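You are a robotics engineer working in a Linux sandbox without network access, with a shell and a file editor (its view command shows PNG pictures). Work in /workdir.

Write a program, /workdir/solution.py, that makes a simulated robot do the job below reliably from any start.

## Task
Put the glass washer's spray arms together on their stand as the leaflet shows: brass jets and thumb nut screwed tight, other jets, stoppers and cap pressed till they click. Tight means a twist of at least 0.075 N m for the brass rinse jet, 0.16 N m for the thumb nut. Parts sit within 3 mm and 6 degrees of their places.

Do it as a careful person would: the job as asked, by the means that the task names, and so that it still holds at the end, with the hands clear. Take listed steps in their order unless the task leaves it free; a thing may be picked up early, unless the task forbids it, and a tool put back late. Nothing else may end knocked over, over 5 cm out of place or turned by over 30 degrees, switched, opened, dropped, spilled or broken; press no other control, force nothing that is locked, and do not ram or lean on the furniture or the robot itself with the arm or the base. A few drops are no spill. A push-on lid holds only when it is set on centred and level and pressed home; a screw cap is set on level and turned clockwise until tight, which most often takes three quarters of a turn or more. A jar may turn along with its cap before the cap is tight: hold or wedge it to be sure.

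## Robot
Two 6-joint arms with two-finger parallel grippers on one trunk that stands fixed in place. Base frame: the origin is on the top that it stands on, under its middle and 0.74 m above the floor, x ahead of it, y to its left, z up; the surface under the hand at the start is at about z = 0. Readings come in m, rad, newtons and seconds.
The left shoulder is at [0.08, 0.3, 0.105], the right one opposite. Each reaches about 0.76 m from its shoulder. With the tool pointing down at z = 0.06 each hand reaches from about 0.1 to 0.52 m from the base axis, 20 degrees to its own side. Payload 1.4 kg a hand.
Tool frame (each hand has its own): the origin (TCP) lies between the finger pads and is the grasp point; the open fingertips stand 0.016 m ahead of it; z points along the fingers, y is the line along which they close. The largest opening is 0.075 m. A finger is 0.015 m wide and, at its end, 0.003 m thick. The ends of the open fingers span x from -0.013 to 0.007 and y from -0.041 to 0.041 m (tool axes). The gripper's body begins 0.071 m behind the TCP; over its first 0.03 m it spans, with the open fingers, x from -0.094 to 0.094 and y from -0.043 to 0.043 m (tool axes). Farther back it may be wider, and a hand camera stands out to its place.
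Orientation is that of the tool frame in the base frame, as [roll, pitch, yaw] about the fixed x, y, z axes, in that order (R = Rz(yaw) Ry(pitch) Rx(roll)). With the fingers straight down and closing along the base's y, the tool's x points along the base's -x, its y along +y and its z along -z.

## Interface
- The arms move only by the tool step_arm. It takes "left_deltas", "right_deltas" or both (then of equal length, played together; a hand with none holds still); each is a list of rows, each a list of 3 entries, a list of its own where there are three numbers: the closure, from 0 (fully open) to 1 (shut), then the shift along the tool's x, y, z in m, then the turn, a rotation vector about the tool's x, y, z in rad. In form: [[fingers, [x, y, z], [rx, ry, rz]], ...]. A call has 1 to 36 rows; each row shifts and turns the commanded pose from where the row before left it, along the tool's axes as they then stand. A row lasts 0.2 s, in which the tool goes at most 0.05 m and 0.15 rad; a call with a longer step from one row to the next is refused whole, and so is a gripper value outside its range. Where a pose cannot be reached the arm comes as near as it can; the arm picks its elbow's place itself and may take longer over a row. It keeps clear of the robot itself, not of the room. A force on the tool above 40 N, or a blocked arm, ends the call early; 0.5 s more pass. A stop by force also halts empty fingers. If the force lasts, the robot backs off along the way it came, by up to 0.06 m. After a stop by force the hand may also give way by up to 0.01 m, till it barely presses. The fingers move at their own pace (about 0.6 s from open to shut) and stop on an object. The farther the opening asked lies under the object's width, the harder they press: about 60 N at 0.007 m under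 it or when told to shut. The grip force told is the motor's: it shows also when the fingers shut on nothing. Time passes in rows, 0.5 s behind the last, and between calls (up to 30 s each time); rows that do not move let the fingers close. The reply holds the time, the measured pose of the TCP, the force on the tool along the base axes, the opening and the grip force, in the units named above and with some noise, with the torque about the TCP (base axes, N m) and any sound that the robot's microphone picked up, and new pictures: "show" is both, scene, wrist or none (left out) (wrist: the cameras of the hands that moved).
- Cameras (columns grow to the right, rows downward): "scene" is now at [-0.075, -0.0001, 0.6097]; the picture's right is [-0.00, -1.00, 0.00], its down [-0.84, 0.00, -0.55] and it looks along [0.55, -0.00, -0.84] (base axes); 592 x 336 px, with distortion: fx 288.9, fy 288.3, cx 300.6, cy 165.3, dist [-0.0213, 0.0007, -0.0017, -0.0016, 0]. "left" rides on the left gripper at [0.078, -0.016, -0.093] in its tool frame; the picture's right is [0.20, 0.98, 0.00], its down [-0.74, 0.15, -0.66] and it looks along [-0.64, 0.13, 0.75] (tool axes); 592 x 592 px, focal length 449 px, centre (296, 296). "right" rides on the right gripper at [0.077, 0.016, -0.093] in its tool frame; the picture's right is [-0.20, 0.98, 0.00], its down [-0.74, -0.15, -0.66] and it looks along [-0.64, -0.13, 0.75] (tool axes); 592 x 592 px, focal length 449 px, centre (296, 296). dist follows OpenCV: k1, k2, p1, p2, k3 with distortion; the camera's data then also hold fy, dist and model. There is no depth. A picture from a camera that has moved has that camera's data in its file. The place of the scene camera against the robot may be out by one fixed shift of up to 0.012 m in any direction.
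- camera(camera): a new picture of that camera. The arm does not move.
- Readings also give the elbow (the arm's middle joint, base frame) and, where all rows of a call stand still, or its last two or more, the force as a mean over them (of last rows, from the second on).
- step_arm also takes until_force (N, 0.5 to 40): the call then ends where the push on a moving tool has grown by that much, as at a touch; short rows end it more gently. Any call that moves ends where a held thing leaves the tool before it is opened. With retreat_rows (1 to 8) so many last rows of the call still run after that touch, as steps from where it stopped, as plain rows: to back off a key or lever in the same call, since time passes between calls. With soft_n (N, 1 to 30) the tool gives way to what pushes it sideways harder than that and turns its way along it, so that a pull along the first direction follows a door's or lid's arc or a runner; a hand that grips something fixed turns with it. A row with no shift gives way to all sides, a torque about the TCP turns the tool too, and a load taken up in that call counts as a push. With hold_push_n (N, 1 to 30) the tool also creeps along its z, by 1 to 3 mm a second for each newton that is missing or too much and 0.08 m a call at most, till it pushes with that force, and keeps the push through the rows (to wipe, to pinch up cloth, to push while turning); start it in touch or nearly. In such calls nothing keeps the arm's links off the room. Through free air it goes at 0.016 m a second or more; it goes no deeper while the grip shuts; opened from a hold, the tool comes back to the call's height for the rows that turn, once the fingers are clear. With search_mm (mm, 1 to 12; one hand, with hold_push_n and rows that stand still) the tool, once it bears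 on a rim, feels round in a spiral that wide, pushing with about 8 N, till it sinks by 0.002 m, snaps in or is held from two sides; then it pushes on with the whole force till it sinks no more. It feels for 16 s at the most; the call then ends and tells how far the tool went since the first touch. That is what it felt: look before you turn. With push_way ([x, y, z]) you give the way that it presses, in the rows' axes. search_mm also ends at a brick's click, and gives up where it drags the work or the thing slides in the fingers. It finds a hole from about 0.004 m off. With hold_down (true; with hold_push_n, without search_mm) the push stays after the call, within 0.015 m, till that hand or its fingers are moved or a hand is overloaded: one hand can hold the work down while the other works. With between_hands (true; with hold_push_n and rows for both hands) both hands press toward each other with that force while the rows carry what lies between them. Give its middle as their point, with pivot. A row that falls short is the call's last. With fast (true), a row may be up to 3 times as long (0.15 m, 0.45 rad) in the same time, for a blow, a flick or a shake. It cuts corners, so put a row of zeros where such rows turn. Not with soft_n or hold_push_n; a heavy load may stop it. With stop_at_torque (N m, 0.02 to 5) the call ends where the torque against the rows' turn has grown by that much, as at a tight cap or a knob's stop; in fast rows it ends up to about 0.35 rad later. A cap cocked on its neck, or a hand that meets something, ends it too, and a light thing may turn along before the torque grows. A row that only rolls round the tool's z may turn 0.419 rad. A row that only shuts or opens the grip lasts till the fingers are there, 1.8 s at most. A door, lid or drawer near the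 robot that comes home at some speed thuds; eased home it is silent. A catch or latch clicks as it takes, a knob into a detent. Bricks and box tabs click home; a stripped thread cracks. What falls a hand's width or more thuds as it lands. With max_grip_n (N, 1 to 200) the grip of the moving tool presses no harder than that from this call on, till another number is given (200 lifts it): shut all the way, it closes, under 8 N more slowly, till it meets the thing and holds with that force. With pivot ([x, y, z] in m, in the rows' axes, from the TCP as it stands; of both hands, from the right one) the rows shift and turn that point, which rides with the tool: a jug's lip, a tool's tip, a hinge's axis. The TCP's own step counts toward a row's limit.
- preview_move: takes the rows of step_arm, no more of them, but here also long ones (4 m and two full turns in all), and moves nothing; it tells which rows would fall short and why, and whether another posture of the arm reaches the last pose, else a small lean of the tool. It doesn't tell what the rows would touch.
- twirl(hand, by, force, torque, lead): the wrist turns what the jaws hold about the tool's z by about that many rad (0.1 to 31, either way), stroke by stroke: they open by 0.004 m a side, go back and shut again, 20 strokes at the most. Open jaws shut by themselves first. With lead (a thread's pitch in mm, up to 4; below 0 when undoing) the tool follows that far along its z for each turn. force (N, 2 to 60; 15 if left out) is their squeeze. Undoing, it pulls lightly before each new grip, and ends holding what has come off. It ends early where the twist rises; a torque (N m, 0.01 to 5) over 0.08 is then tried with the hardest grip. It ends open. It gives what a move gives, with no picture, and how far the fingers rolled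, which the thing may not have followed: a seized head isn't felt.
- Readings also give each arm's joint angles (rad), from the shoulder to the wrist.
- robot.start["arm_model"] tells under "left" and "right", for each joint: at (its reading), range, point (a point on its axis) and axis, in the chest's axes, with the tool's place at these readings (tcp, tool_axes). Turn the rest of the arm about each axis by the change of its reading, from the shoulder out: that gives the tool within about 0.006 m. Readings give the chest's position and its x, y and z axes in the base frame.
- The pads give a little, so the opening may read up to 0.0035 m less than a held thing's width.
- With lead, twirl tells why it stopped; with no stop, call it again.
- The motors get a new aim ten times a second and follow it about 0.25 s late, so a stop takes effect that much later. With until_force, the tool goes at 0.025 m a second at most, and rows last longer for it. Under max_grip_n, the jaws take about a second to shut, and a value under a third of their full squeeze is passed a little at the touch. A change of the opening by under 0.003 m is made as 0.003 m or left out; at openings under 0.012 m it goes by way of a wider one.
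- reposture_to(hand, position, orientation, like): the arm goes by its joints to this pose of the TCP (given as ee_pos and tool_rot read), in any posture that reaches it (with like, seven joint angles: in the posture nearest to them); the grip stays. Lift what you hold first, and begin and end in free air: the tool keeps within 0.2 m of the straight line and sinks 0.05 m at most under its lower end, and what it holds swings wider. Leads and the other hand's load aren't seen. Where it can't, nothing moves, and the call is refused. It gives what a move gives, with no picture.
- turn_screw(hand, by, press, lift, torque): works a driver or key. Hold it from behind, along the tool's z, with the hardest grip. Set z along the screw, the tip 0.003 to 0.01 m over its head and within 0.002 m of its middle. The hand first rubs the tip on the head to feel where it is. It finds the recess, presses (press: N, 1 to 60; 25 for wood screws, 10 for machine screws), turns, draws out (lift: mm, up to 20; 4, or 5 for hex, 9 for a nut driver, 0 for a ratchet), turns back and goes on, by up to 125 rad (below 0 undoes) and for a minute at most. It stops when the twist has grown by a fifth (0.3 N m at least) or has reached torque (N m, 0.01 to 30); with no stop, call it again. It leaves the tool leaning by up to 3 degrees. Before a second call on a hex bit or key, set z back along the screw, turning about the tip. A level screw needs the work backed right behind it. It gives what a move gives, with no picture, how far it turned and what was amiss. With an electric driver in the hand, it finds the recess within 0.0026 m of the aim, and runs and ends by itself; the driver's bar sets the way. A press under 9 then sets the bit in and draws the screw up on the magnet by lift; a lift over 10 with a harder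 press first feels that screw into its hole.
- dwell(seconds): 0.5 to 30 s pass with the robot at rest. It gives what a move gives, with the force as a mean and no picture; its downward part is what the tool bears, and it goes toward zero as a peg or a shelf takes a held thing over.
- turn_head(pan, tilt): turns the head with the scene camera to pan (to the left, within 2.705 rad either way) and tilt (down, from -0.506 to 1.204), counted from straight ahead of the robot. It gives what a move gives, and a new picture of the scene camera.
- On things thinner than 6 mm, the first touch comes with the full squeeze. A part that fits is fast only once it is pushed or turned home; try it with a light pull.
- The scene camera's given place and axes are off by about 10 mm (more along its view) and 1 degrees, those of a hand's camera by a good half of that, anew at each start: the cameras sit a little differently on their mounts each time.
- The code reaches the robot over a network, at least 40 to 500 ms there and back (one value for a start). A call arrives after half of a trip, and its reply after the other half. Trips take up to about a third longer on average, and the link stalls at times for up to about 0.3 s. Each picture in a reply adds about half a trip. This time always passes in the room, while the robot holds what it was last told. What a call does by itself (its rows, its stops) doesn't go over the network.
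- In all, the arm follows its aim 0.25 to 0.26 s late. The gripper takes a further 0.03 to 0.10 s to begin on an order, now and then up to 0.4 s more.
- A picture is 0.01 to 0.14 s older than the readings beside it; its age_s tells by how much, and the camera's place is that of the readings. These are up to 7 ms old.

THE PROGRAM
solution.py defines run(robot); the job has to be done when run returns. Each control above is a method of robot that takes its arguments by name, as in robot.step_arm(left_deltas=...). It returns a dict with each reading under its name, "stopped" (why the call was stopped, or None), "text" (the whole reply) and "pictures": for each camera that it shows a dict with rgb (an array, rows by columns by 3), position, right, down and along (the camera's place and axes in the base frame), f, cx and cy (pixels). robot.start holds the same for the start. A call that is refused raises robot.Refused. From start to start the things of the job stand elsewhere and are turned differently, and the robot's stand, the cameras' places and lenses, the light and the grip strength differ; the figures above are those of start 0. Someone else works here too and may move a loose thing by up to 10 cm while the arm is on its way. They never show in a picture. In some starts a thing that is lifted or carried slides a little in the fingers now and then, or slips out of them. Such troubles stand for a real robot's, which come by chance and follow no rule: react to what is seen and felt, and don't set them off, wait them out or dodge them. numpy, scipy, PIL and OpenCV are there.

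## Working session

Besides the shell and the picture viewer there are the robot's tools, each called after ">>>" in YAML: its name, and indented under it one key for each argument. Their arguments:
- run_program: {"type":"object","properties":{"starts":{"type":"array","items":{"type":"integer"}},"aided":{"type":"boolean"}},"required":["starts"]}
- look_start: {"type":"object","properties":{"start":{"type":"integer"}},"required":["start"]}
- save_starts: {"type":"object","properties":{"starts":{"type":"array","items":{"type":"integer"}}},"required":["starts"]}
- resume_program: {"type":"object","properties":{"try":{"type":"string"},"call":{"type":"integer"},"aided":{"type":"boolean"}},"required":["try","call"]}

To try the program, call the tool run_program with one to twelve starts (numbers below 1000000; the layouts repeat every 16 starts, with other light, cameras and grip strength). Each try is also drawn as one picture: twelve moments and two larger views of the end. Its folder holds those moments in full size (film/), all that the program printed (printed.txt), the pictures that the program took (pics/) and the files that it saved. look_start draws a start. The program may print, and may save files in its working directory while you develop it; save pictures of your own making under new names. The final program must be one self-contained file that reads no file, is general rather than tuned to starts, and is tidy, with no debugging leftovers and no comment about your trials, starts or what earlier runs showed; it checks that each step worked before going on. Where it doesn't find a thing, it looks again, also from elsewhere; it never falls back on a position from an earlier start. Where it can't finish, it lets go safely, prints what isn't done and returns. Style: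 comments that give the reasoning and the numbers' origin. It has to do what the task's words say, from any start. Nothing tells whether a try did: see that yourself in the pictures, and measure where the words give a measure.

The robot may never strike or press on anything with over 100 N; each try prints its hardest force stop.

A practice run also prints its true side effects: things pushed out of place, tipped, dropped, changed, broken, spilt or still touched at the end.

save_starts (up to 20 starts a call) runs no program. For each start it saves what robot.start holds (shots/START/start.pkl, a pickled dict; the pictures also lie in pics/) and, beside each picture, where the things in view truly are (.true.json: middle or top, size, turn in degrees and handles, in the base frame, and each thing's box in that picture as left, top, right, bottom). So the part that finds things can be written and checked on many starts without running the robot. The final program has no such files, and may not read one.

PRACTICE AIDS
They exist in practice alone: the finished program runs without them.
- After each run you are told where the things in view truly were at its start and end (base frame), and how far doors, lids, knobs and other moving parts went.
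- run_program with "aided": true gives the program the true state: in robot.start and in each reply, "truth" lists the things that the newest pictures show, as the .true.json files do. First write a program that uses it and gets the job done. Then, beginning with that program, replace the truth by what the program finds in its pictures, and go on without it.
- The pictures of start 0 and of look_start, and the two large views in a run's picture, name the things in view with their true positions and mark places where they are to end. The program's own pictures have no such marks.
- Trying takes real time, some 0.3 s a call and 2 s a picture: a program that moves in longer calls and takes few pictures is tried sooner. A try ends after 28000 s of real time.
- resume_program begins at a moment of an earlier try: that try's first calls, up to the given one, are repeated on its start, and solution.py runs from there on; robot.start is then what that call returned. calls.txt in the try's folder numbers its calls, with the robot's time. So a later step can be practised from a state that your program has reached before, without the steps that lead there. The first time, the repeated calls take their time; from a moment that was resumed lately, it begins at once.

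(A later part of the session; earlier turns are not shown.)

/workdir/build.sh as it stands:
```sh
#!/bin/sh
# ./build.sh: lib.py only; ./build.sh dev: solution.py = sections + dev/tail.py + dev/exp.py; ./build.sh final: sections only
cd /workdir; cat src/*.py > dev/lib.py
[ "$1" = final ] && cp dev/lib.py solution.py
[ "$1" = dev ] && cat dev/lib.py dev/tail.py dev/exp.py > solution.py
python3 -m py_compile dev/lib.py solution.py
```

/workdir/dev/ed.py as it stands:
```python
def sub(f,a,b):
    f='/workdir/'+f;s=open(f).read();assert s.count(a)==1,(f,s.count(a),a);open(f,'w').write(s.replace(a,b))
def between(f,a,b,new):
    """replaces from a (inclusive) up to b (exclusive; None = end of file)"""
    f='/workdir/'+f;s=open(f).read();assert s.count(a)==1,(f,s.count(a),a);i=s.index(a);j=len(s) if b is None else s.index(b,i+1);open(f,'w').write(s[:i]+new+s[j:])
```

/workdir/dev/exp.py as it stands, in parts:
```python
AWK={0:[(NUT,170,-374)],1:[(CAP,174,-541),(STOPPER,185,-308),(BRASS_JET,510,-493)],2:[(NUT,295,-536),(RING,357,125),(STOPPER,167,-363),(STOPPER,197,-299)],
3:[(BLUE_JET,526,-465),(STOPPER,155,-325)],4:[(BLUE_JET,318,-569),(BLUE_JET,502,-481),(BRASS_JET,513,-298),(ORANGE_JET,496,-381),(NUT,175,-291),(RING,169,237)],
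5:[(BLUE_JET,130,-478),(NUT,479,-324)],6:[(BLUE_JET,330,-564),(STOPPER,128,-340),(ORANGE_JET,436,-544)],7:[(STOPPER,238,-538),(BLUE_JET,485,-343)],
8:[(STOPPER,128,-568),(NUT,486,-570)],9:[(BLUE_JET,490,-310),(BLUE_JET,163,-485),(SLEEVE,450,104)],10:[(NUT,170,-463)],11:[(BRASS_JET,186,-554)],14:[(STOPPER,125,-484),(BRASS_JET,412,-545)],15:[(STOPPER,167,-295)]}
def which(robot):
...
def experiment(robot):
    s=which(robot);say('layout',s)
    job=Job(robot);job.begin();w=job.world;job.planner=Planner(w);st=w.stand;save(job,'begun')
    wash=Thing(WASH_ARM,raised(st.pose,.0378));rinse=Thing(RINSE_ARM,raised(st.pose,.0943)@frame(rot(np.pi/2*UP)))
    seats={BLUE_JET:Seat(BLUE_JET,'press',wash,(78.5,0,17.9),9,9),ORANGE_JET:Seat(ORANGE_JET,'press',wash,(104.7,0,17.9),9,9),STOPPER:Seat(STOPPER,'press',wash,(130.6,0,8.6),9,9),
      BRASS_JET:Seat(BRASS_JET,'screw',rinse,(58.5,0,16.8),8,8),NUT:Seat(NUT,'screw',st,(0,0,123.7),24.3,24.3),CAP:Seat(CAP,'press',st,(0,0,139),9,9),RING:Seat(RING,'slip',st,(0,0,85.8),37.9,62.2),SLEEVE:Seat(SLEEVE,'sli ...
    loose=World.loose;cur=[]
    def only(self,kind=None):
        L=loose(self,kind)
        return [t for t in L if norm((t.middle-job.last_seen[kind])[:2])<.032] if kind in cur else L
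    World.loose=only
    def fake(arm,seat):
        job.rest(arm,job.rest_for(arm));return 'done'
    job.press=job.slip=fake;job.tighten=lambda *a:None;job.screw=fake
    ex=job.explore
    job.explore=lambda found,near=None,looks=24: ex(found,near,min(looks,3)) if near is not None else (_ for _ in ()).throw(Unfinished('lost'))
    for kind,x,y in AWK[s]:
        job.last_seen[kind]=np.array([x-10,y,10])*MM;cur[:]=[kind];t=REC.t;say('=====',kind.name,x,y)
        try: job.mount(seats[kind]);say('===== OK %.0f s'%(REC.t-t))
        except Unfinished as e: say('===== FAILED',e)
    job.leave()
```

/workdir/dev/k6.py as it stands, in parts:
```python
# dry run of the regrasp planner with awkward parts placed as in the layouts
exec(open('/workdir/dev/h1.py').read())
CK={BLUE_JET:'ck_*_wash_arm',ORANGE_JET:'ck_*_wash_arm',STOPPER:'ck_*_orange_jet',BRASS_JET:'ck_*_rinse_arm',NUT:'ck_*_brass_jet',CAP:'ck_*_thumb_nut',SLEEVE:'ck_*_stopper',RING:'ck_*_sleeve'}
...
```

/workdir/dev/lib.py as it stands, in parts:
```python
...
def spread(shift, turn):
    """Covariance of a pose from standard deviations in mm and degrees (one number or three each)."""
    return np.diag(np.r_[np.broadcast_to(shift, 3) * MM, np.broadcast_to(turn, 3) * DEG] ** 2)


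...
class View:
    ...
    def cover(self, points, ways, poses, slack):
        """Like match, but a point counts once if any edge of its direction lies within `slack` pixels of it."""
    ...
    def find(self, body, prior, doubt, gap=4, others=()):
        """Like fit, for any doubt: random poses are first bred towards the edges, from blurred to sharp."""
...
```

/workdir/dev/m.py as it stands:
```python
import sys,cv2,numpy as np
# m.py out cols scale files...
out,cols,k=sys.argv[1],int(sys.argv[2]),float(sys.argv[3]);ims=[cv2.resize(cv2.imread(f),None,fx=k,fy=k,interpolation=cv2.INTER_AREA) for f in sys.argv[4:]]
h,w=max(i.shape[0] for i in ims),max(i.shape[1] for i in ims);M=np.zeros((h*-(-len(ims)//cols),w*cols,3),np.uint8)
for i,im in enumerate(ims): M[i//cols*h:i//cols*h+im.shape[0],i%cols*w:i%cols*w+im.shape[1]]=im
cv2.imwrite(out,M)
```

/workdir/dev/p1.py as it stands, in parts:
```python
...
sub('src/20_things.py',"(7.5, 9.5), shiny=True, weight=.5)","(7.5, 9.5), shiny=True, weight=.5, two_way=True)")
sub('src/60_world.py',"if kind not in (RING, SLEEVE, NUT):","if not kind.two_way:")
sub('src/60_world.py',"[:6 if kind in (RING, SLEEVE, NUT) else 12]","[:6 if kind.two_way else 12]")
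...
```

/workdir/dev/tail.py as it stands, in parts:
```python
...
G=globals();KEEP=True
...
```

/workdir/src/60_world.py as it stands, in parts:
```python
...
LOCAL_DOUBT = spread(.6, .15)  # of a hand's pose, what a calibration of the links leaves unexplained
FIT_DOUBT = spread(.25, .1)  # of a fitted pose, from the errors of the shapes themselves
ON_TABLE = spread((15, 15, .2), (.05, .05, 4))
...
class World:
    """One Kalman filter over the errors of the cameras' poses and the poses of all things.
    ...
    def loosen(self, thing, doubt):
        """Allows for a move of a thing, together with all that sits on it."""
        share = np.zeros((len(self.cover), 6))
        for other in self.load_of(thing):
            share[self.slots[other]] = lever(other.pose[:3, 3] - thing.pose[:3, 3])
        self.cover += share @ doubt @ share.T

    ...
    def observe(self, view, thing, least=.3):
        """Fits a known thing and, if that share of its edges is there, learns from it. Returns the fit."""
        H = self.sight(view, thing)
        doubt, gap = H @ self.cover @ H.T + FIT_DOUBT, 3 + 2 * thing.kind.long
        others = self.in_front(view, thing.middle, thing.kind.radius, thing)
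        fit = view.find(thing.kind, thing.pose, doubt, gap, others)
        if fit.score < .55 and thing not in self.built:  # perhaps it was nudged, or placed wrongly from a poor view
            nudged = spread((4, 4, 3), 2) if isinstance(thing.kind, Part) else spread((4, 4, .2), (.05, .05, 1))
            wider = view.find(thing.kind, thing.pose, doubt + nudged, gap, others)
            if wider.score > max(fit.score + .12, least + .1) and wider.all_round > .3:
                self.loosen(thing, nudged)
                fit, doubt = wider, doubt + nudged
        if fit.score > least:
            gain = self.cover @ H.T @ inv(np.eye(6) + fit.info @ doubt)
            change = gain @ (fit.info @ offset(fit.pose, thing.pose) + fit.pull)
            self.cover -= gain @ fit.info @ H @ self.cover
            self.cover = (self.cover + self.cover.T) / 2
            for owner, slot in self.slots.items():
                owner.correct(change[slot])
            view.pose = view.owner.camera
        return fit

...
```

>>> run_program:
  starts: [3,6,8,9]

```text
start 3: the program ran to its end; ended at 143 s after 41 calls; force stops 0; side effects: none; picture: runs/030_start3/film.png
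truly, at the start (base frame, m): spray arm stand middle [0.325, -0.105, 0.074], turned -90.0 degrees; bearing ring middle [0.357, 0.368, 0.013], turned -112.0 degrees; bearing ring middle [0.303, 0.186, 0.013], turned -114.0 degrees; bearing ring middle [0.37, 0.089, 0.005], turned -126.0 degrees; spacer sleeve middle [0.45, 0.187, 0.019], turned -8.0 degrees; wash arm middle [0.325, 0.335, 0.032], turned 0.0 degrees; rinse arm middle [0.278, 0.209, 0.023], turned -53.0 degrees; drive jet middle [0.264, -0.525, 0.017], turned -55.0 degrees; wash jet middle [0.526, -0.465, 0.009], turned -88.0 degrees; wash jet middle [0.434, -0.526, 0.017], turned 121.0 degrees; wash jet middle [0.369, -0.394, 0.017], turned -7.0 degrees; wash jet middle [0.291, -0.39, 0.017], turned 87.0 degrees; drive jet middle [0.25, -0.308, 0.017], turned 10.0 degrees; end stopper middle [0.155, -0.325, 0.011], turned 80.0 degrees; end stopper middle [0.22, -0.37, 0.021], turned -90.0 degrees; brass rinse jet middle [0.292, -0.31, 0.017], turned -90.0 degrees
truly, at the end (base frame, m): spray arm stand middle [0.325, -0.105, 0.074], turned -90.0 degrees; bearing ring middle [0.357, 0.368, 0.013], turned -112.0 degrees; bearing ring middle [0.303, 0.186, 0.013], turned -114.0 degrees; bearing ring middle [0.37, 0.089, 0.005], turned -126.0 degrees; spacer sleeve middle [0.45, 0.187, 0.019], turned -8.0 degrees; wash arm middle [0.325, 0.335, 0.032], turned 0.0 degrees; rinse arm middle [0.278, 0.209, 0.023], turned -53.0 degrees; wash jet middle [0.204, 0.017, 0.009], turned 75.0 degrees; wash jet middle [0.434, -0.526, 0.017], turned 121.0 degrees; wash jet middle [0.369, -0.394, 0.017], turned -7.0 degrees; drive jet middle [0.25, -0.308, 0.017], turned 10.0 degrees; end stopper middle [0.155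, -0.325, 0.011], turned 80.0 degrees; spindle cap middle [0.451, -0.405, 0.016], turned -31.0 degrees; red staff t-shirt middle [0.312, 0.543, 0.048], its own corners (two of the hem, then the upper outer ends) [[0.304, 0.637, 0.007], [0.332, 0.533, 0.006], [0.183, 0.624, 0.016], [0.372, 0.612, 0.005]], the middle of its top edge [0.28, 0.433, 0.009], 12% lying open; laundry tub middle [0.29, 0.535, 0.043], turned 180.0 degrees; arm board middle [0.325, 0.255, 0.013], turned -90.0 degrees
Traceback (most recent call last):
  File "solution.py", line 2052, in mount
    save(self, seat.kind.name)
    ~~~~^^^^^^^^^^^^^^^^^^^^^^
  File "solution.py", line 2137, in save
    with open('ck_%d_%s.pkl'%(REC.n,name.replace(' ','_')),'wb') as f: Pk(f).dump((job,REC.n,REC.start))
                                                                       ~~~~~~~~~~^^^^^^^^^^^^^^^^^^^^^^^
AttributeError: Can't get local object 'experiment.<locals>.fake'

start 6: the program ran to its end; ended at 299 s after 78 calls; force stops 0; side effects: none; picture: runs/030_start6/film.png
truly, at the start (base frame, m): spray arm stand middle [0.25, -0.108, 0.074], turned -89.0 degrees; bearing ring middle [0.432, 0.304, 0.013], turned -147.0 degrees; bearing ring middle [0.289, 0.134, 0.013], turned 22.0 degrees; bearing ring middle [0.347, 0.126, 0.011], turned -31.0 degrees; spacer sleeve middle [0.18, 0.17, 0.019], turned 21.0 degrees; wash arm middle [0.312, 0.34, 0.032], turned 2.0 degrees; rinse arm middle [0.315, 0.25, 0.031], turned -88.0 degrees; drive jet middle [0.436, -0.544, 0.009], turned -179.0 degrees; wash jet middle [0.352, -0.475, 0.017], turned -42.0 degrees; wash jet middle [0.33, -0.564, 0.009], turned -166.0 degrees; wash jet middle [0.366, -0.354, 0.017], turned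 3.0 degrees; wash jet middle [0.252, -0.357, 0.017], turned 9.0 degrees; drive jet middle [0.337, -0.403, 0.017], turned -151.0 degrees; end stopper middle [0.194, -0.287, 0.019], turned -41.0 degrees; brass rinse jet middle [0.331, -0.325, 0.017], turned -170.0 degrees; brass rinse jet middle [0.254, -0.457, 0.017], turned -110.0 degrees
truly, at the end (base frame, m): spray arm stand middle [0.25, -0.108, 0.074], turned -89.0 degrees; bearing ring middle [0.432, 0.304, 0.013], turned -147.0 degrees; bearing ring middle [0.289, 0.134, 0.013], turned 22.0 degrees; bearing ring middle [0.347, 0.126, 0.011], turned -31.0 degrees; spacer sleeve middle [0.18, 0.17, 0.019], turned 21.0 degrees; wash arm middle [0.312, 0.34, 0.032], turned 2.0 degrees; rinse arm middle [0.315, 0.25, 0.031], turned -88.0 degrees; drive jet middle [0.436, -0.544, 0.009], turned -179.0 degrees; wash jet middle [0.165, 0.056, 0.009], turned -174.0 degrees; wash jet middle [0.252, -0.357, 0.017], turned 9.0 degrees; end stopper middle [0.128, -0.34, 0.011], turned -64.0 degrees; end stopper middle [0.194, -0.287, 0.019], turned -41.0 degrees; brass rinse jet middle [0.254, -0.457, 0.017], turned -110.0 degrees; brass rinse jet middle [0.25, -0.318, 0.017], turned 167.0 degrees; brass rinse jet middle [0.232, -0.398, 0.017], turned -75.0 degrees; thumb nut middle [0.234, -0.527, 0.015], turned 164.0 degrees
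Traceback (most recent call last):
  File "solution.py", line 2052, in mount
    save(self, seat.kind.name)
    ~~~~^^^^^^^^^^^^^^^^^^^^^^
  File "solution.py", line 2137, in save
    with open('ck_%d_%s.pkl'%(REC.n,name.replace(' ','_')),'wb') as f: Pk(f).dump((job,REC.n,REC.start))
                                                                       ~~~~~~~~~~^^^^^^^^^^^^^^^^^^^^^^^
AttributeError: Can't get local object 'experiment.<locals>.fake'

start 8: the program ran to its end; ended at 177 s after 48 calls; force stops 0; side effects: none; picture: runs/030_start8/film.png
truly, at the start (base frame, m): spray arm stand middle [0.34, -0.123, 0.074], turned 90.0 degrees; bearing ring middle [0.216, 0.222, 0.013], turned 75.0 degrees; bearing ring middle [0.315, 0.112, 0.013], turned 163.0 degrees; bearing ring middle [0.303, 0.162, 0.013], turned -98.0 degrees; spacer sleeve middle [0.406, 0.344, 0.016], turned 103.0 degrees; wash arm middle [0.325, 0.285, 0.032], turned 0.0 degrees; rinse arm middle [0.325, 0.195, 0.031], turned -90.0 degrees; drive jet middle [0.389, -0.352, 0.017], turned -61.0 degrees; wash jet middle [0.415, -0.534, 0.017], turned -44.0 degrees; wash jet middle [0.201, -0.455, 0.017], turned -85.0 degrees; wash jet middle [0.333, -0.36, 0.017], turned -54.0 degrees; wash jet middle [0.273, -0.44, 0.017], turned 179.0 degrees; drive jet middle [0.27, -0.402, 0.017], turned 66.0 degrees; end stopper middle [0.128, -0.568, 0.011], turned -63.0 degrees; end stopper middle [0.196, -0.498, 0.019], turned -131.0 degrees; brass rinse jet middle [0.349, -0.414, 0.017], turned 3.0 degrees
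truly, at the end (base frame, m): spray arm stand middle [0.34, -0.123, 0.074], turned 90.0 degrees; bearing ring middle [0.216, 0.222, 0.013], turned 75.0 degrees; bearing ring middle [0.303, 0.162, 0.013], turned -98.0 degrees; wash arm middle [0.325, 0.285, 0.032], turned 0.0 degrees; rinse arm middle [0.325, 0.195, 0.031], turned -90.0 degrees; drive jet middle [0.389, -0.352, 0.017], turned -61.0 degrees; wash jet middle [0.415, -0.534, 0.017], turned -44.0 degrees; wash jet middle [0.201, -0.455, 0.017], turned -85.0 degrees; wash jet middle [0.333, -0.36, 0.017], turned -54.0 degrees; wash jet middle [0.273, -0.44, 0.017], turned 179.0 degrees; drive jet middle [0.27, -0.402, 0.017], turned 66.0 degrees; end stopper middle [0.214, 0.015, 0.011], turned -179.0 degrees; end stopper middle [0.196, -0.498, 0.019], turned -131.0 degrees; brass rinse jet middle [0.349, -0.414, 0.017], turned 3.0 degrees; brass rinse jet middle [0.281, -0.484, 0.017], turned -123.0 degrees; brass rinse jet middle [0.255, -0.361, 0.017], turned 4.0 degrees
Traceback (most recent call last):
  File "solution.py", line 2052, in mount
    save(self, seat.kind.name)
    ~~~~^^^^^^^^^^^^^^^^^^^^^^
  File "solution.py", line 2137, in save
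    with open('ck_%d_%s.pkl'%(REC.n,name.replace(' ','_')),'wb') as f: Pk(f).dump((job,REC.n,REC.start))
                                                                       ~~~~~~~~~~^^^^^^^^^^^^^^^^^^^^^^^
AttributeError: Can't get local object 'experiment.<locals>.fake'

start 9: the program ran to its end; ended at 166 s after 43 calls; force stops 0; side effects: none; picture: runs/030_start9/film.png
truly, at the start (base frame, m): spray arm stand middle [0.325, -0.105, 0.074], turned -90.0 degrees; bearing ring middle [0.277, 0.271, 0.013], turned -27.0 degrees; bearing ring middle [0.369, 0.218, 0.013], turned 170.0 degrees; bearing ring middle [0.353, 0.164, 0.013], turned -89.0 degrees; spacer sleeve middle [0.45, 0.104, 0.013], turned 6.0 degrees; wash arm middle [0.326, 0.338, 0.032], turned 1.0 degrees; rinse arm middle [0.259, 0.202, 0.021], turned 54.0 degrees; drive jet middle [0.183, -0.277, 0.017], turned 14.0 degrees; wash jet middle [0.49, -0.31, 0.009], turned 99.0 degrees; wash jet middle [0.163, -0.485, 0.009], turned 0.0 degrees; wash jet middle [0.36, -0.355, 0.017], turned 105.0 degrees; wash jet middle [0.314, -0.376, 0.017], turned -34.0 degrees; drive jet middle [0.327, -0.322, 0.017], turned -90.0 degrees; end stopper middle [0.179, -0.315, 0.019], turned -24.0 degrees; brass rinse jet middle [0.279, -0.331, 0.017], turned -42.0 degrees; brass rinse jet middle [0.337, -0.412, 0.017], turned -118.0 degrees
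truly, at the end (base frame, m): spray arm stand middle [0.325, -0.105, 0.074], turned -90.0 degrees; spacer sleeve middle [0.45, 0.104, 0.013], turned 6.0 degrees; wash arm middle [0.326, 0.338, 0.032], turned 1.0 degrees; drive jet middle [0.183, -0.277, 0.017], turned 14.0 degrees; wash jet middle [0.206, 0.008, 0.009], turned 44.0 degrees; wash jet middle [0.36, -0.355, 0.017], turned 105.0 degrees; wash jet middle [0.314, -0.376, 0.017], turned -34.0 degrees; drive jet middle [0.327, -0.322, 0.017], turned -90.0 degrees; end stopper middle [0.179, -0.315, 0.019], turned -24.0 degrees; end stopper middle [0.376, -0.493, 0.019], turned 56.0 degrees; brass rinse jet middle [0.279, -0.331, 0.017], turned -42.0 degrees; brass rinse jet middle [0.289, -0.46, 0.017], turned -117.0 degrees; brass rinse jet middle [0.337, -0.412, 0.017], turned -118.0 degrees; brass rinse jet middle [0.317, -0.509, 0.017], turned 121.0 degrees; thumb nut middle [0.394, -0.29, 0.015], turned 3.0 degrees; spindle cap middle [0.388, -0.406, 0.016], turned 134.0 degrees
Traceback (most recent call last):
  File "solution.py", line 2052, in mount
    save(self, seat.kind.name)
    ~~~~^^^^^^^^^^^^^^^^^^^^^^
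  File "solution.py", line 2137, in save
    with open('ck_%d_%s.pkl'%(REC.n,name.replace(' ','_')),'wb') as f: Pk(f).dump((job,REC.n,REC.start))
                                                                       ~~~~~~~~~~^^^^^^^^^^^^^^^^^^^^^^^
AttributeError: Can't get local object 'experiment.<locals>.fake'
```

```bash
cd /workdir && for s in 3 6 8 9; do echo "--- $s"; grep -v Traceback runs/030_start$s/log.txt | awk '/=====/{f=1} f' | grep '^\[' | cut -c1-170; done
```

```text
--- 3
[18 66s c32] ===== blue jet 526 -465
[18 66s c33] plan blue jet(513,-465,8 t0 s0.00) 0.1 right press
[19 86s c34] arrived [ 0.4 -0.4  1.3  0.1 -0.2 -0.5]
[20 86s c36] look r d=[-2.4  4.   0.7  0.3 -0.  -0.3]  +blue jet(516,-472,8 t89 s0.50) -blue jet(513,-465,8 t0 s0.00)
[20 86s c36] SETBACK the blue jet lies otherwise
[21 86s c42] look r d=[-0.1  0.1  0.2  0.1 -0.  -0. ] 
[21 86s c44] plan blue jet(516,-472,8 t89 s0.51) 1.2 right rest
[22 102s c44] arrived [ 0.5 -0.2 -1.  -0.7  0.   0.3]
[23 102s c45] look r d=[ 3.8 -2.6  0.5 -0.3 -0.1 -0.4] 
[24 106s c45] at grasp blue jet(515,-471,8 t89 s0.90) [-0.7  1.5  0.5  0.  -0.   0.2]
[25 107s c45] width 0.0166 51.8
[27 116s c46] look r d=[-0.  -0.1  0.1 -0.  -0.   0. ]  HELD 0.72 p[-7.3  0.1 14.9] ax[ 0.77 -0.01 -0.64]
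[28 118s c46] down [-0.9  0.7 -0.2  0.2 -0.5  0.4] cost 1.77 tilt 19
[31 122s c47] look r d=[ 1.7 -2.2 -2.1 -0.3  0.2 -0.1] 
[31 122s c48] plan blue jet(198,21,8 t0 s0.95) 0.0 right press
[32 128s c48] arrived [-2.8  3.   0.4  0.8  0.8  0.5]
[33 128s c49] look r d=[ 0.6 -1.1  0.5 -0.2 -0.2 -0.1] ARM_B:0.87/0.65 rinse:0.29/0.02
[34 131s c49] at grasp blue jet(199,21,8 t0 s0.96) [-0.3 -0.1 -0.9  0.1 -0.3 -0.3]
[35 133s c49] width 0.0164 51.3
[37 136s c50] look r d=[-0.1  0.1 -0.   0.   0.   0. ]  HELD 0.81 p[ 0.5  0.  19.3] ax[ 0.01 -0.   -1.  ]
[38 139s c50] down [-1.2 -3.5 -0.  -0.8  0.2 -0.6] cost 0.03 tilt 1
[41 143s c50] look r d=[ 0.5  1.5 -0.2 -0.   0.  -0. ] 
[41 143s c51] end
--- 6
[18 69s c36] ===== blue jet 330 -564
[18 69s c37] plan blue jet(319,-560,8 t0 s0.00) 0.0 right press
[19 90s c38] arrived [-0.8  0.  -2.8  0.1  0.3 -0.3]
[20 90s c40] look r d=[ 0.1  0.4 -2.3  0.4  0.1  0.1] JET_B:0.63/0.00 +blue jet(321,-564,8 t179 s0.71) -blue jet(321,-565,8 t0 s0.00)
[20 90s c40] SETBACK the blue jet lies otherwise
[21 90s c47] look r d=[-0.2  0.   0.4  0.1 -0.1  0. ] JET_B:0.63/0.00 +orange jet(426,-545,8 t89 s0.43) -orange jet(422,-538,8 t0 s0.00)
[21 90s c50] plan blue jet(321,-564,8 t179 s0.71) 1.4 right rest
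[22 109s c51] arrived [ 2.9 -0.8 -0.1 -0.9 -0.7  0.7]
[23 109s c58] look r d=[ 1.2 -1.1  3.6 -0.5 -0.5 -0.5] JET_B:0.55/0.33
[23 109s c58] SETBACK no hold on the blue jet will do
[24 109s c67] look r d=[-1.5 -0.6  0.3  0.1  0.1  0. ] JET_B:0.51/0.27 +blue jet(342,-480,16 t0 s0.57) +orange jet(418,-552,9 t89 s0.44) -orange jet(425,-545,9 t89 s0.43)
[24 109s c70] plan blue jet(319,-569,7 t178 s0.56) 1.3 right rest
[25 136s c71] arrived [-0.1  0.4  1.8  0.2  0.4 -0.5]
[26 136s c71] look r d=[-0.3  0.5 -1.2  0.1 -0.1  0.2] JET_B:0.70/0.00
[28 143s c71] at grasp blue jet(321,-565,11 t178 s0.80) [ 0.3 -0.6 -0.9 -0.2 -0.4  0.3]
[29 144s c72] width 0.0161 55.6
[32 156s c73] look r d=[-1.5  1.9  1.5 -0.3 -0.3  0.1] rinse:0.54/0.29 ARM_B:0.59/0.22 wash :0.56/0.27 HELD 0.46 p[ 6.8 -0.1  4.1] ax[-0.51 -0.05  0.86]
[33 159s c73] down [-1.7 -2.9  1.2 -0.9  1.   0.2] cost 2.22 tilt 110
[36 163s c77] look r d=[ 0.2  0.9 -1.  -0.1 -0.  -0.1] ARM_B:0.67/0.50 rinse:0.49/0.20 wash :0.49/0.24
[36 163s c79] plan blue jet(160,84,9 t89 s0.66) 1.2 left rest
[38 185s c81] arrived [-0.1  0.4 -1.  -0.  -0.4 -0. ]
[39 185s c82] look l d=[6.1 2.5 1.1 0.  0.4 0.7] STAND:0.68/0.59 JET_B:0.37/0.17
[39 185s c83] SETBACK no hold on the blue jet will do
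[40 185s c88] look l d=[ 0.2  0.1 -0.1 -0.   0.1 -0. ] STAND:0.69/0.60 JET_B:0.35/0.18
[40 185s c91] plan blue jet(161,87,5 t89 s0.89) 1.2 right rest
[42 210s c92] arrived [-3.5 -1.7 -0.3 -0.5  0.8 -0. ]
[43 210s c94] look r d=[-0.1  1.7  0.5  0.3  0.4  0.2] ARM_B:0.77/0.71 +sleeve(176,134,15 t81 s0.33)
[44 216s c94] at grasp blue jet(161,86,5 t89 s0.89) [-0.8  1.3  0.1  0.5  0.1 -0.1]
[45 217s c94] width 0.0164 56.7
[47 221s c95] look r d=[ 0.1 -0.1 -0.1  0.  -0.  -0. ]  HELD 0.48 p[14.2 -0.3  3.4] ax[-1.   -0.02  0.02]
[48 225s c95] down [ 0.5  0.2 -6.5  0.  -0.2 -0. ] cost 0.01 tilt 90
[51 228s c97] look r d=[-0.7  0.1  0.4 -0.   0.  -0. ] 
[51 228s c99] plan blue jet(156,5,8 t90 s0.68) 1.0 right rest
[52 237s c100] arrived [ 1.6 -0.8  1.3 -0.2 -0.3 -0.3]
[53 237s c100] look r d=[ 2.2  0.3 -0.6  0.5 -0.6 -0.4] STAND:0.65/0.59
[55 243s c101] at grasp blue jet(157,5,8 t90 s0.68) [-0.3 -1.5 -0.5 -0.1  0.2 -0.7]
[56 244s c101] width 0.0164 56.7
[57 252s c101]   >> right hand out of reach, approached as far as the arm can row 33 (row 33: the arm would meet the robot's body; short by 0.004 m and 0.07 rad)
[57 252s c101] SETBACK right hand out of reach, approached as far as the arm can
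[60 259s c102] look r d=[-0.9  0.8  0.3 -0.1 -0.3  0.4] ARM_B:0.70/0.48 rinse:0.41/0.27 wash :0.65/0.21 HELD 0.39 p[14.6 -0.2  9.4] ax[-0.87  0.07 -0.49]
[61 262s c102] down [-2.  -2.9 -0.7 -0.6  0.3  0.4] cost 1.98 tilt 21
[64 266s c104] look r d=[ 0.3  0.2 -0.5 -0.1 -0.  -0.1] ARM_B:0.68/0.49 rinse:0.58/0.36 wash :0.49/0.28
[64 266s c105] plan blue jet(160,66,8 t0 s0.75) 0.0 right press
[65 273s c105] arrived [-0.  -3.5  1.4 -1.1  0.1  0.4]
[66 273s c106] look r d=[ 0.8 -0.4  0.3  0.  -0.  -0.1] 
[70 282s c106] at grasp blue jet(159,66,8 t0 s0.92) [ 0.6 -0.4  0.4 -0.1 -0.2 -0.2]
[71 284s c106] width 0.0161 56.4
[73 291s c108] look r d=[ 1.1 -0.3  0.5  0.3 -0.2 -0.1]  HELD 0.56 p[ 2.5 -0.3 19.3] ax[-0.01 -0.02 -1.  ]
[74 294s c108] down [-1.4 -0.3 -0.4 -0.2 -0.   0.3] cost 0.00 tilt 1
[77 298s c109] look r d=[ 1.4  0.3 -0.7  0.2 -0.2  0.1] STAND:0.56/0.32
[77 298s c109] end
--- 8
[18 65s c35] ===== stopper 128 -568
[21 91s c46] look r d=[ 2.2  5.3 -2.3  0.9 -0.4 -0.1] JET_B:0.86/0.78 +stopper(122,-569,10 t179 s0.67)
[21 91s c49] plan stopper(122,-569,10 t179 s0.67) 1.4 right rest
[22 103s c50] arrived [ 0.4 -0.5 -0.2  0.3  0.1 -0.3]
[23 103s c52] look r d=[-0.4 -1.3 -3.2  0.5 -0.1  0.4] JET_B:0.85/0.74
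[28 115s c53] at grasp stopper(123,-569,10 t179 s0.85) [-0.   0.   2.5 -0.3 -0.  -0.1]
[29 116s c53] width 0.0202 59.3
[32 130s c55] look r d=[ 0.9  0.  -1.3 -0.6  0.3 -0.2] ARM_B:0.64/0.40 rinse:0.45/0.20 wash :0.55/0.02 HELD 0.70 p[ 8.  -0.1  1.5] ax[-0.5  -0.01  0.87]
[33 133s c56] down [-0.7 -2.3 -0.3 -0.4  0.1  0. ] cost 2.14 tilt 110
[36 136s c57] look r d=[-0.2  0.5  0.6 -0.2  0.1 -0. ] ARM_B:0.73/0.47 rinse:0.58/0.43 wash :0.53/0.02
[36 136s c61] plan stopper(212,0,10 t90 s0.74) 0.6 left press
[39 160s c63] arrived [ 0.2  0.6  0.  -0.  -0.1  0.1]
[40 160s c65] look l d=[ 0.4  2.5  1.1 -0.5 -0.3  0.2] STAND:0.61/0.57 JET_B:0.52/0.03
[41 164s c65] at grasp stopper(212,1,9 t90 s0.74) [ 0.3  0.4 -0.1 -0.1  0.3  0.3]
[42 165s c65] width 0.0202 58.5
[44 170s c67] look l d=[ 1.3  1.   0.6  0.  -0.3 -0. ] STAND:0.54/0.50 JET_B:0.27/0.00 HELD 0.71 p[-9.9  0.  19.4] ax[ 0.77  0.   -0.64]
[45 174s c67] down [-4.3  5.2 -1.8  1.4  0.8  0.3] cost 0.50 tilt 88
[48 177s c70] look l d=[ 1.6 -1.   0.  -0.1  0.1 -0.1] STAND:0.61/0.57 JET_B:0.43/0.01
[48 177s c70] end
--- 9
[18 68s c34] ===== blue jet 490 -310
[18 68s c35] plan blue jet(490,-298,8 t0 s0.00) 0.6 right press
[19 89s c36] arrived [ 0.6 -0.6  0.3  0.1 -0.3  0.1]
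[20 89s c39] look r d=[-0.3  0.2  0.4  0.  -0.   0. ]  +blue jet(503,-304,8 t90 s0.51) -blue jet(490,-298,8 t0 s0.00)
[20 89s c39] SETBACK the blue jet lies otherwise
[21 89s c40] look r d=[ 0.  0. -0.  0. -0.  0.] 
[21 89s c43] plan blue jet(503,-304,8 t90 s0.55) 0.9 right rest
[22 100s c44] arrived [ 0.1  0.7 -1.1 -0.1  0.2  0.8]
[23 100s c44] look r d=[-0.  -0.2 -0.4  0.   0.   0. ] 
[24 104s c45] at grasp blue jet(503,-303,8 t90 s0.62) [-0.3  0.8  0.4  0.2  0.1  0. ]
[25 105s c45] width 0.0164 52.5
[27 113s c47] look r d=[-3.3 -0.5 -0.6 -0.7 -0.   0.2] rinse:0.31/0.04 ARM_B:0.52/0.31 wash :0.39/0.32 HELD 0.71 p[ 8.3 -0.1  6.7] ax[-0.86 -0.01  0.5 ]
[28 117s c47] down [ 0.5 -0.8 -2.3 -0.8 -0.1 -0.1] cost 0.50 tilt 100
[31 121s c51] look r d=[-0.5  1.3  0.3 -0.   0.  -0.1] ARM_B:0.51/0.32 rinse:0.53/0.27 wash :0.42/0.29
[31 121s c52] plan blue jet(205,24,8 t90 s0.66) 2.0 left press
[34 143s c54] arrived [ 1.7 -1.   0.4 -0.3  0.   0.3]
[35 143s c56] look l d=[-0.2  2.8  0.2 -0.3  0.6 -0.4] STAND:0.52/0.50 JET_B:0.38/0.01
[36 150s c57] at grasp blue jet(205,24,8 t90 s0.93) [ 1.6  1.3 -0.4 -0.1  0.2  0.3]
[37 151s c57] width 0.0168 52.2
[39 159s c57] look l d=[-0.1  0.1 -0.  -0.  -0.  -0. ]  HELD 0.79 p[-4.2  0.1 16.9] ax[ 0.64 -0.   -0.77]
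[40 162s c57] down [ 0.5 -0.6  3.1 -0.2 -0.3 -0. ] cost 0.70 tilt 9
[43 166s c58] look l d=[ 0.6  0.1 -4.4 -0.4  0.6  0.6] STAND:0.74/0.52
[43 166s c58] end
```

```bash
cd /workdir && python3 dev/m.py tmp/a.png 3 .55 runs/030_start6/v023.jpg runs/030_start6/v032.jpg runs/030_start6/v039.jpg runs/030_start6/v043.jpg runs/030_start6/v047.jpg runs/030_start6/v060.jpg
```

```text
(no output)
```

View /workdir/tmp/a.png

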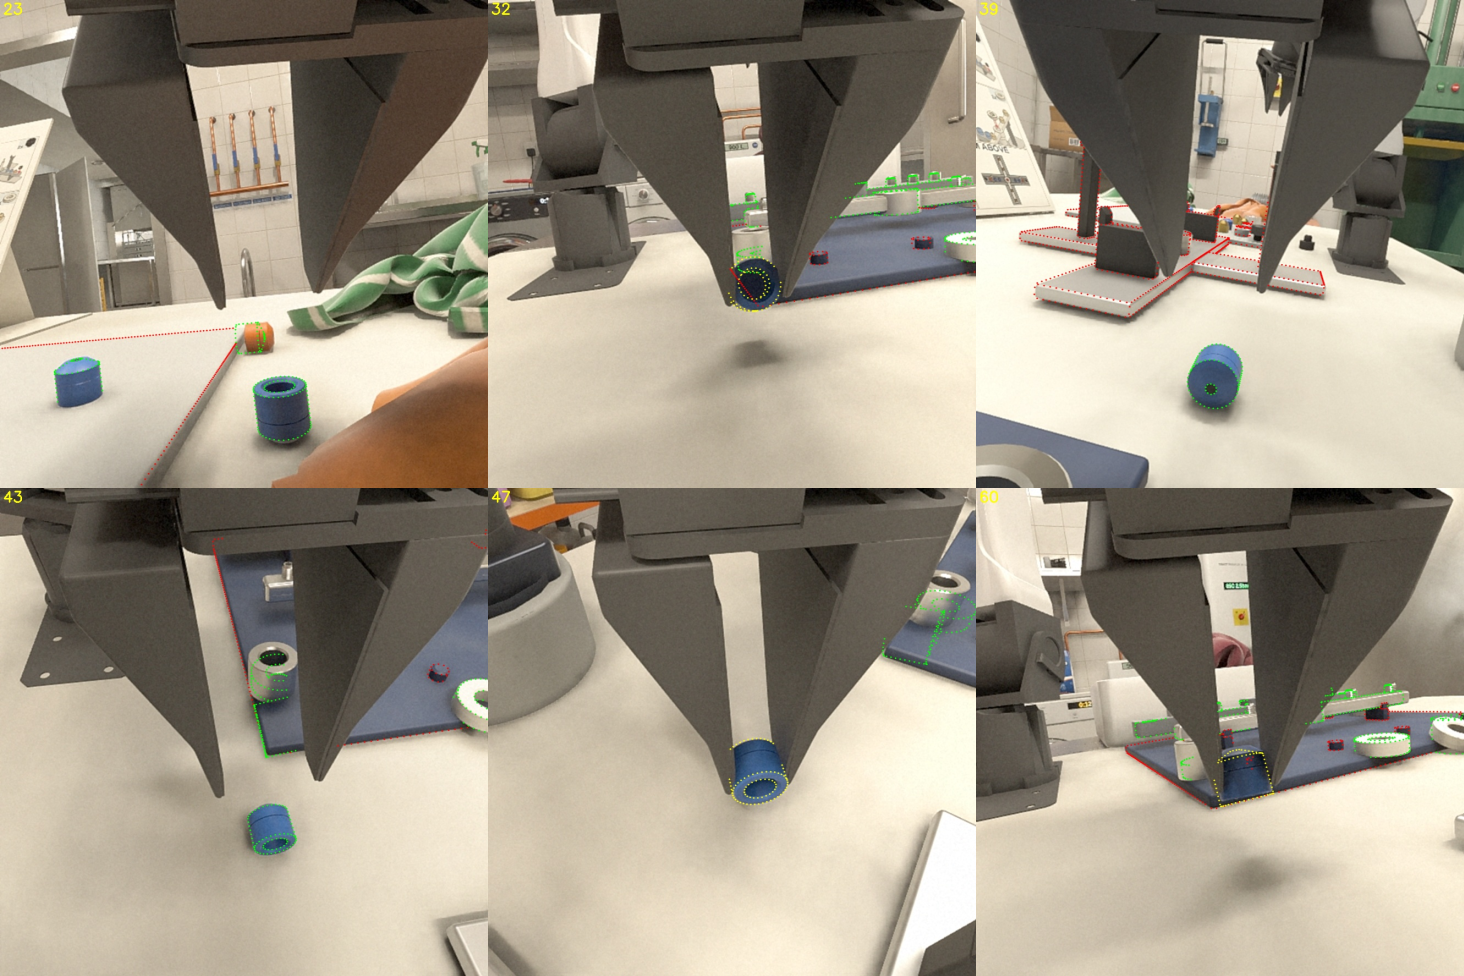

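```bash
cd /workdir/dev && cat > /tmp/e.py <<'EOF'
import sys;sys.path.insert(0,'/workdir/dev')
from ed import *
between('src/60_world.py',"        if fit.score < .55 and thing not in self.built:","        if fit.score > least:",'''        if fit.score < .55 and thing not in self.built:  # perhaps it was nudged, or the camera is off its place
            nudged = (spread((4, 4, .2), (.05, .05, 1)) if not isinstance(thing.kind, Part) else
                      spread((4, 4, 3 if thing.kind.long else .5), 2))
            wider = view.find(thing.kind, thing.pose, doubt + nudged + ASTRAY, gap, others)
            if wider.score > max(fit.score + .12, least + .1) and wider.all_round > .3:
                self.loosen(thing, nudged)
                self.cover[np.ix_(*[self.slots[view.owner][-6:]] * 2)] += ASTRAY
                fit, doubt = wider, doubt + nudged + ASTRAY
''')
sub('src/60_world.py',"FIT_DOUBT = spread","ASTRAY = spread(2, 0)  # the same in a posture far from all in which it has looked so far\nFIT_DOUBT = spread")
sub('dev/exp_awk.py',"    loose=World.loose;cur=[]","    G['save']=lambda *a:None;loose=World.loose;cur=[]")
EOF
python3 /tmp/e.py && cd /workdir && sed -i 's/^3:\[(BLUE_JET,526,-465),/3:[/; s/6:\[(BLUE_JET,330,-564),/6:[/; s/9:\[(BLUE_JET,490,-310),/9:[/' dev/exp_awk.py && cp dev/exp_awk.py dev/exp.py && ./build.sh dev
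```

```text
(no output)
```

>>> run_program:
  starts: [3,6,4,9]

```text
start 3: the program ran to its end; ended at 195 s after 38 calls; force stops 0; side effects: none; picture: runs/031_start3/film.png
truly, at the start (base frame, m): spray arm stand middle [0.325, -0.105, 0.074], turned -90.0 degrees; bearing ring middle [0.357, 0.368, 0.013], turned -112.0 degrees; bearing ring middle [0.303, 0.186, 0.013], turned -114.0 degrees; bearing ring middle [0.37, 0.089, 0.005], turned -126.0 degrees; spacer sleeve middle [0.45, 0.187, 0.019], turned -8.0 degrees; wash arm middle [0.325, 0.335, 0.032], turned 0.0 degrees; rinse arm middle [0.278, 0.209, 0.023], turned -53.0 degrees; drive jet middle [0.264, -0.525, 0.017], turned -55.0 degrees; wash jet middle [0.526, -0.465, 0.009], turned -88.0 degrees; wash jet middle [0.434, -0.526, 0.017], turned 121.0 degrees; wash jet middle [0.369, -0.394, 0.017], turned -7.0 degrees; wash jet middle [0.291, -0.39, 0.017], turned 87.0 degrees; drive jet middle [0.25, -0.308, 0.017], turned 10.0 degrees; end stopper middle [0.155, -0.325, 0.011], turned 80.0 degrees; end stopper middle [0.22, -0.37, 0.021], turned -90.0 degrees; brass rinse jet middle [0.292, -0.31, 0.017], turned -90.0 degrees
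truly, at the end (base frame, m): spray arm stand middle [0.325, -0.105, 0.074], turned -90.0 degrees; bearing ring middle [0.357, 0.368, 0.013], turned -112.0 degrees; bearing ring middle [0.303, 0.186, 0.013], turned -114.0 degrees; bearing ring middle [0.37, 0.089, 0.005], turned -126.0 degrees; spacer sleeve middle [0.45, 0.187, 0.019], turned -8.0 degrees; wash arm middle [0.325, 0.335, 0.032], turned 0.0 degrees; rinse arm middle [0.278, 0.209, 0.023], turned -53.0 degrees; drive jet middle [0.264, -0.525, 0.017], turned -55.0 degrees; wash jet middle [0.526, -0.465, 0.009], turned -88.0 degrees; wash jet middle [0.434, -0.526, 0.017], turned 121.0 degrees; wash jet middle [0.369, -0.394, 0.017], turned -7.0 degrees; wash jet middle [0.291, -0.39, 0.017], turned 87.0 degrees; drive jet middle [0.25, -0.308, 0.017], turned 10.0 degrees; end stopper middle [0.127, -0.213, 0.011], turned -68.0 degrees; end stopper middle [0.22, -0.369, 0.021], turned -90.0 degrees; brass rinse jet middle [0.292, -0.31, 0.017], turned -90.0 degrees

start 6: the program ran to its end; ended at 914 s after 157 calls; force stops 0; side effects: none; picture: runs/031_start6/film.png
truly, at the start (base frame, m): spray arm stand middle [0.25, -0.108, 0.074], turned -89.0 degrees; bearing ring middle [0.432, 0.304, 0.013], turned -147.0 degrees; bearing ring middle [0.289, 0.134, 0.013], turned 22.0 degrees; bearing ring middle [0.347, 0.126, 0.011], turned -31.0 degrees; spacer sleeve middle [0.18, 0.17, 0.019], turned 21.0 degrees; wash arm middle [0.312, 0.34, 0.032], turned 2.0 degrees; rinse arm middle [0.315, 0.25, 0.031], turned -88.0 degrees; drive jet middle [0.436, -0.544, 0.009], turned -179.0 degrees; wash jet middle [0.352, -0.475, 0.017], turned -42.0 degrees; wash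 jet middle [0.33, -0.564, 0.009], turned -166.0 degrees; wash jet middle [0.366, -0.354, 0.017], turned 3.0 degrees; wash jet middle [0.252, -0.357, 0.017], turned 9.0 degrees; drive jet middle [0.337, -0.403, 0.017], turned -151.0 degrees; end stopper middle [0.194, -0.287, 0.019], turned -41.0 degrees; brass rinse jet middle [0.331, -0.325, 0.017], turned -170.0 degrees; brass rinse jet middle [0.254, -0.457, 0.017], turned -110.0 degrees
truly, at the end (base frame, m): spray arm stand middle [0.25, -0.108, 0.074], turned -89.0 degrees; bearing ring middle [0.432, 0.304, 0.013], turned -147.0 degrees; bearing ring middle [0.289, 0.134, 0.013], turned 22.0 degrees; bearing ring middle [0.347, 0.126, 0.011], turned -31.0 degrees; spacer sleeve middle [0.18, 0.17, 0.019], turned 21.0 degrees; wash arm middle [0.312, 0.34, 0.032], turned 2.0 degrees; rinse arm middle [0.315, 0.25, 0.031], turned -88.0 degrees; drive jet middle [0.167, 0.074, 0.009], turned -35.0 degrees; wash jet middle [0.352, -0.475, 0.017], turned -42.0 degrees; wash jet middle [0.33, -0.564, 0.009], turned -166.0 degrees; wash jet middle [0.366, -0.354, 0.017], turned 3.0 degrees; wash jet middle [0.252, -0.357, 0.017], turned 9.0 degrees; drive jet middle [0.337, -0.403, 0.017], turned -151.0 degrees; end stopper middle [0.194, -0.287, 0.019], turned -41.0 degrees; brass rinse jet middle [0.331, -0.325, 0.017], turned -170.0 degrees; brass rinse jet middle [0.254, -0.457, 0.017], turned -110.0 degrees

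start 4: the program ran to its end; ended at 705 s after 196 calls; force stops 0; side effects: none; picture: runs/031_start4/film.png
truly, at the start (base frame, m): spray arm stand middle [0.325, -0.105, 0.074], turned -90.0 degrees; bearing ring middle [0.169, 0.237, 0.013], turned -79.0 degrees; bearing ring middle [0.445, 0.079, 0.005], turned 20.0 degrees; bearing ring middle [0.277, 0.082, 0.005], turned 18.0 degrees; spacer sleeve middle [0.433, 0.145, 0.019], turned -38.0 degrees; wash arm middle [0.317, 0.339, 0.032], turned -1.0 degrees; rinse arm middle [0.315, 0.249, 0.031], turned -91.0 degrees; drive jet middle [0.496, -0.381, 0.009], turned 78.0 degrees; wash jet middle [0.318, -0.569, 0.009], turned 155.0 degrees; wash jet middle [0.502, -0.481, 0.009], turned 93.0 degrees; wash jet middle [0.343, -0.316, 0.017], turned 159.0 degrees; wash jet middle [0.33, -0.363, 0.017], turned 112.0 degrees; drive jet middle [0.331, -0.404, 0.017], turned -50.0 degrees; end stopper middle [0.211, -0.471, 0.019], turned -118.0 degrees; end stopper middle [0.182, -0.41, 0.019], turned 36.0 degrees; brass rinse jet middle [0.28, -0.404, 0.017], turned -27.0 degrees
truly, at the end (base frame, m): spray arm stand middle [0.325, -0.105, 0.074], turned -90.0 degrees; bearing ring middle [0.241, 0.031, 0.005], turned -91.0 degrees; bearing ring middle [0.445, 0.079, 0.005], turned 20.0 degrees; bearing ring middle [0.277, 0.082, 0.005], turned 18.0 degrees; spacer sleeve middle [0.432, 0.145, 0.019], turned -38.0 degrees; wash arm middle [0.317, 0.339, 0.032], turned -2.0 degrees; rinse arm middle [0.315, 0.249, 0.031], turned -92.0 degrees; drive jet middle [0.245, -0.021, 0.009], turned 159.0 degrees; wash jet middle [0.195, 0.012, 0.009], turned -151.0 degrees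; wash jet middle [0.168, 0.09, 0.009], turned 100.0 degrees; wash jet middle [0.343, -0.316, 0.017], turned 159.0 degrees; wash jet middle [0.33, -0.363, 0.017], turned 112.0 degrees; drive jet middle [0.331, -0.404, 0.017], turned -50.0 degrees; end stopper middle [0.211, -0.471, 0.019], turned -118.0 degrees; end stopper middle [0.182, -0.41, 0.019], turned 36.0 degrees; brass rinse jet middle [0.28, -0.404, 0.017], turned -27.0 degrees

start 9: the program ran to its end; ended at 226 s after 53 calls; force stops 0; side effects: none; picture: runs/031_start9/film.png
truly, at the start (base frame, m): spray arm stand middle [0.325, -0.105, 0.074], turned -90.0 degrees; bearing ring middle [0.277, 0.271, 0.013], turned -27.0 degrees; bearing ring middle [0.369, 0.218, 0.013], turned 170.0 degrees; bearing ring middle [0.353, 0.164, 0.013], turned -89.0 degrees; spacer sleeve middle [0.45, 0.104, 0.013], turned 6.0 degrees; wash arm middle [0.326, 0.338, 0.032], turned 1.0 degrees; rinse arm middle [0.259, 0.202, 0.021], turned 54.0 degrees; drive jet middle [0.183, -0.277, 0.017], turned 14.0 degrees; wash jet middle [0.49, -0.31, 0.009], turned 99.0 degrees; wash jet middle [0.163, -0.485, 0.009], turned 0.0 degrees; wash jet middle [0.36, -0.355, 0.017], turned 105.0 degrees; wash jet middle [0.314, -0.376, 0.017], turned -34.0 degrees; drive jet middle [0.327, -0.322, 0.017], turned -90.0 degrees; end stopper middle [0.179, -0.315, 0.019], turned -24.0 degrees; brass rinse jet middle [0.279, -0.331, 0.017], turned -42.0 degrees; brass rinse jet middle [0.337, -0.412, 0.017], turned -118.0 degrees
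truly, at the end (base frame, m): spray arm stand middle [0.325, -0.105, 0.074], turned -90.0 degrees; bearing ring middle [0.277, 0.271, 0.013], turned -27.0 degrees; bearing ring middle [0.369, 0.218, 0.013], turned 170.0 degrees; bearing ring middle [0.353, 0.164, 0.013], turned -89.0 degrees; spacer sleeve middle [0.156, 0.096, 0.011], turned 124.0 degrees; wash arm middle [0.326, 0.338, 0.032], turned 1.0 degrees; rinse arm middle [0.259, 0.202, 0.021], turned 54.0 degrees; drive jet middle [0.183, -0.277, 0.017], turned 14.0 degrees; wash jet middle [0.49, -0.31, 0.009], turned 99.0 degrees; wash jet middle [0.206, 0.012, 0.009], turned 1.0 degrees; wash jet middle [0.36, -0.355, 0.017], turned 105.0 degrees; wash jet middle [0.314, -0.376, 0.017], turned -34.0 degrees; drive jet middle [0.327, -0.322, 0.017], turned -90.0 degrees; end stopper middle [0.179, -0.315, 0.019], turned -24.0 degrees; end stopper middle [0.376, -0.493, 0.019], turned 56.0 degrees; brass rinse jet middle [0.279, -0.331, 0.017], turned -42.0 degrees
```

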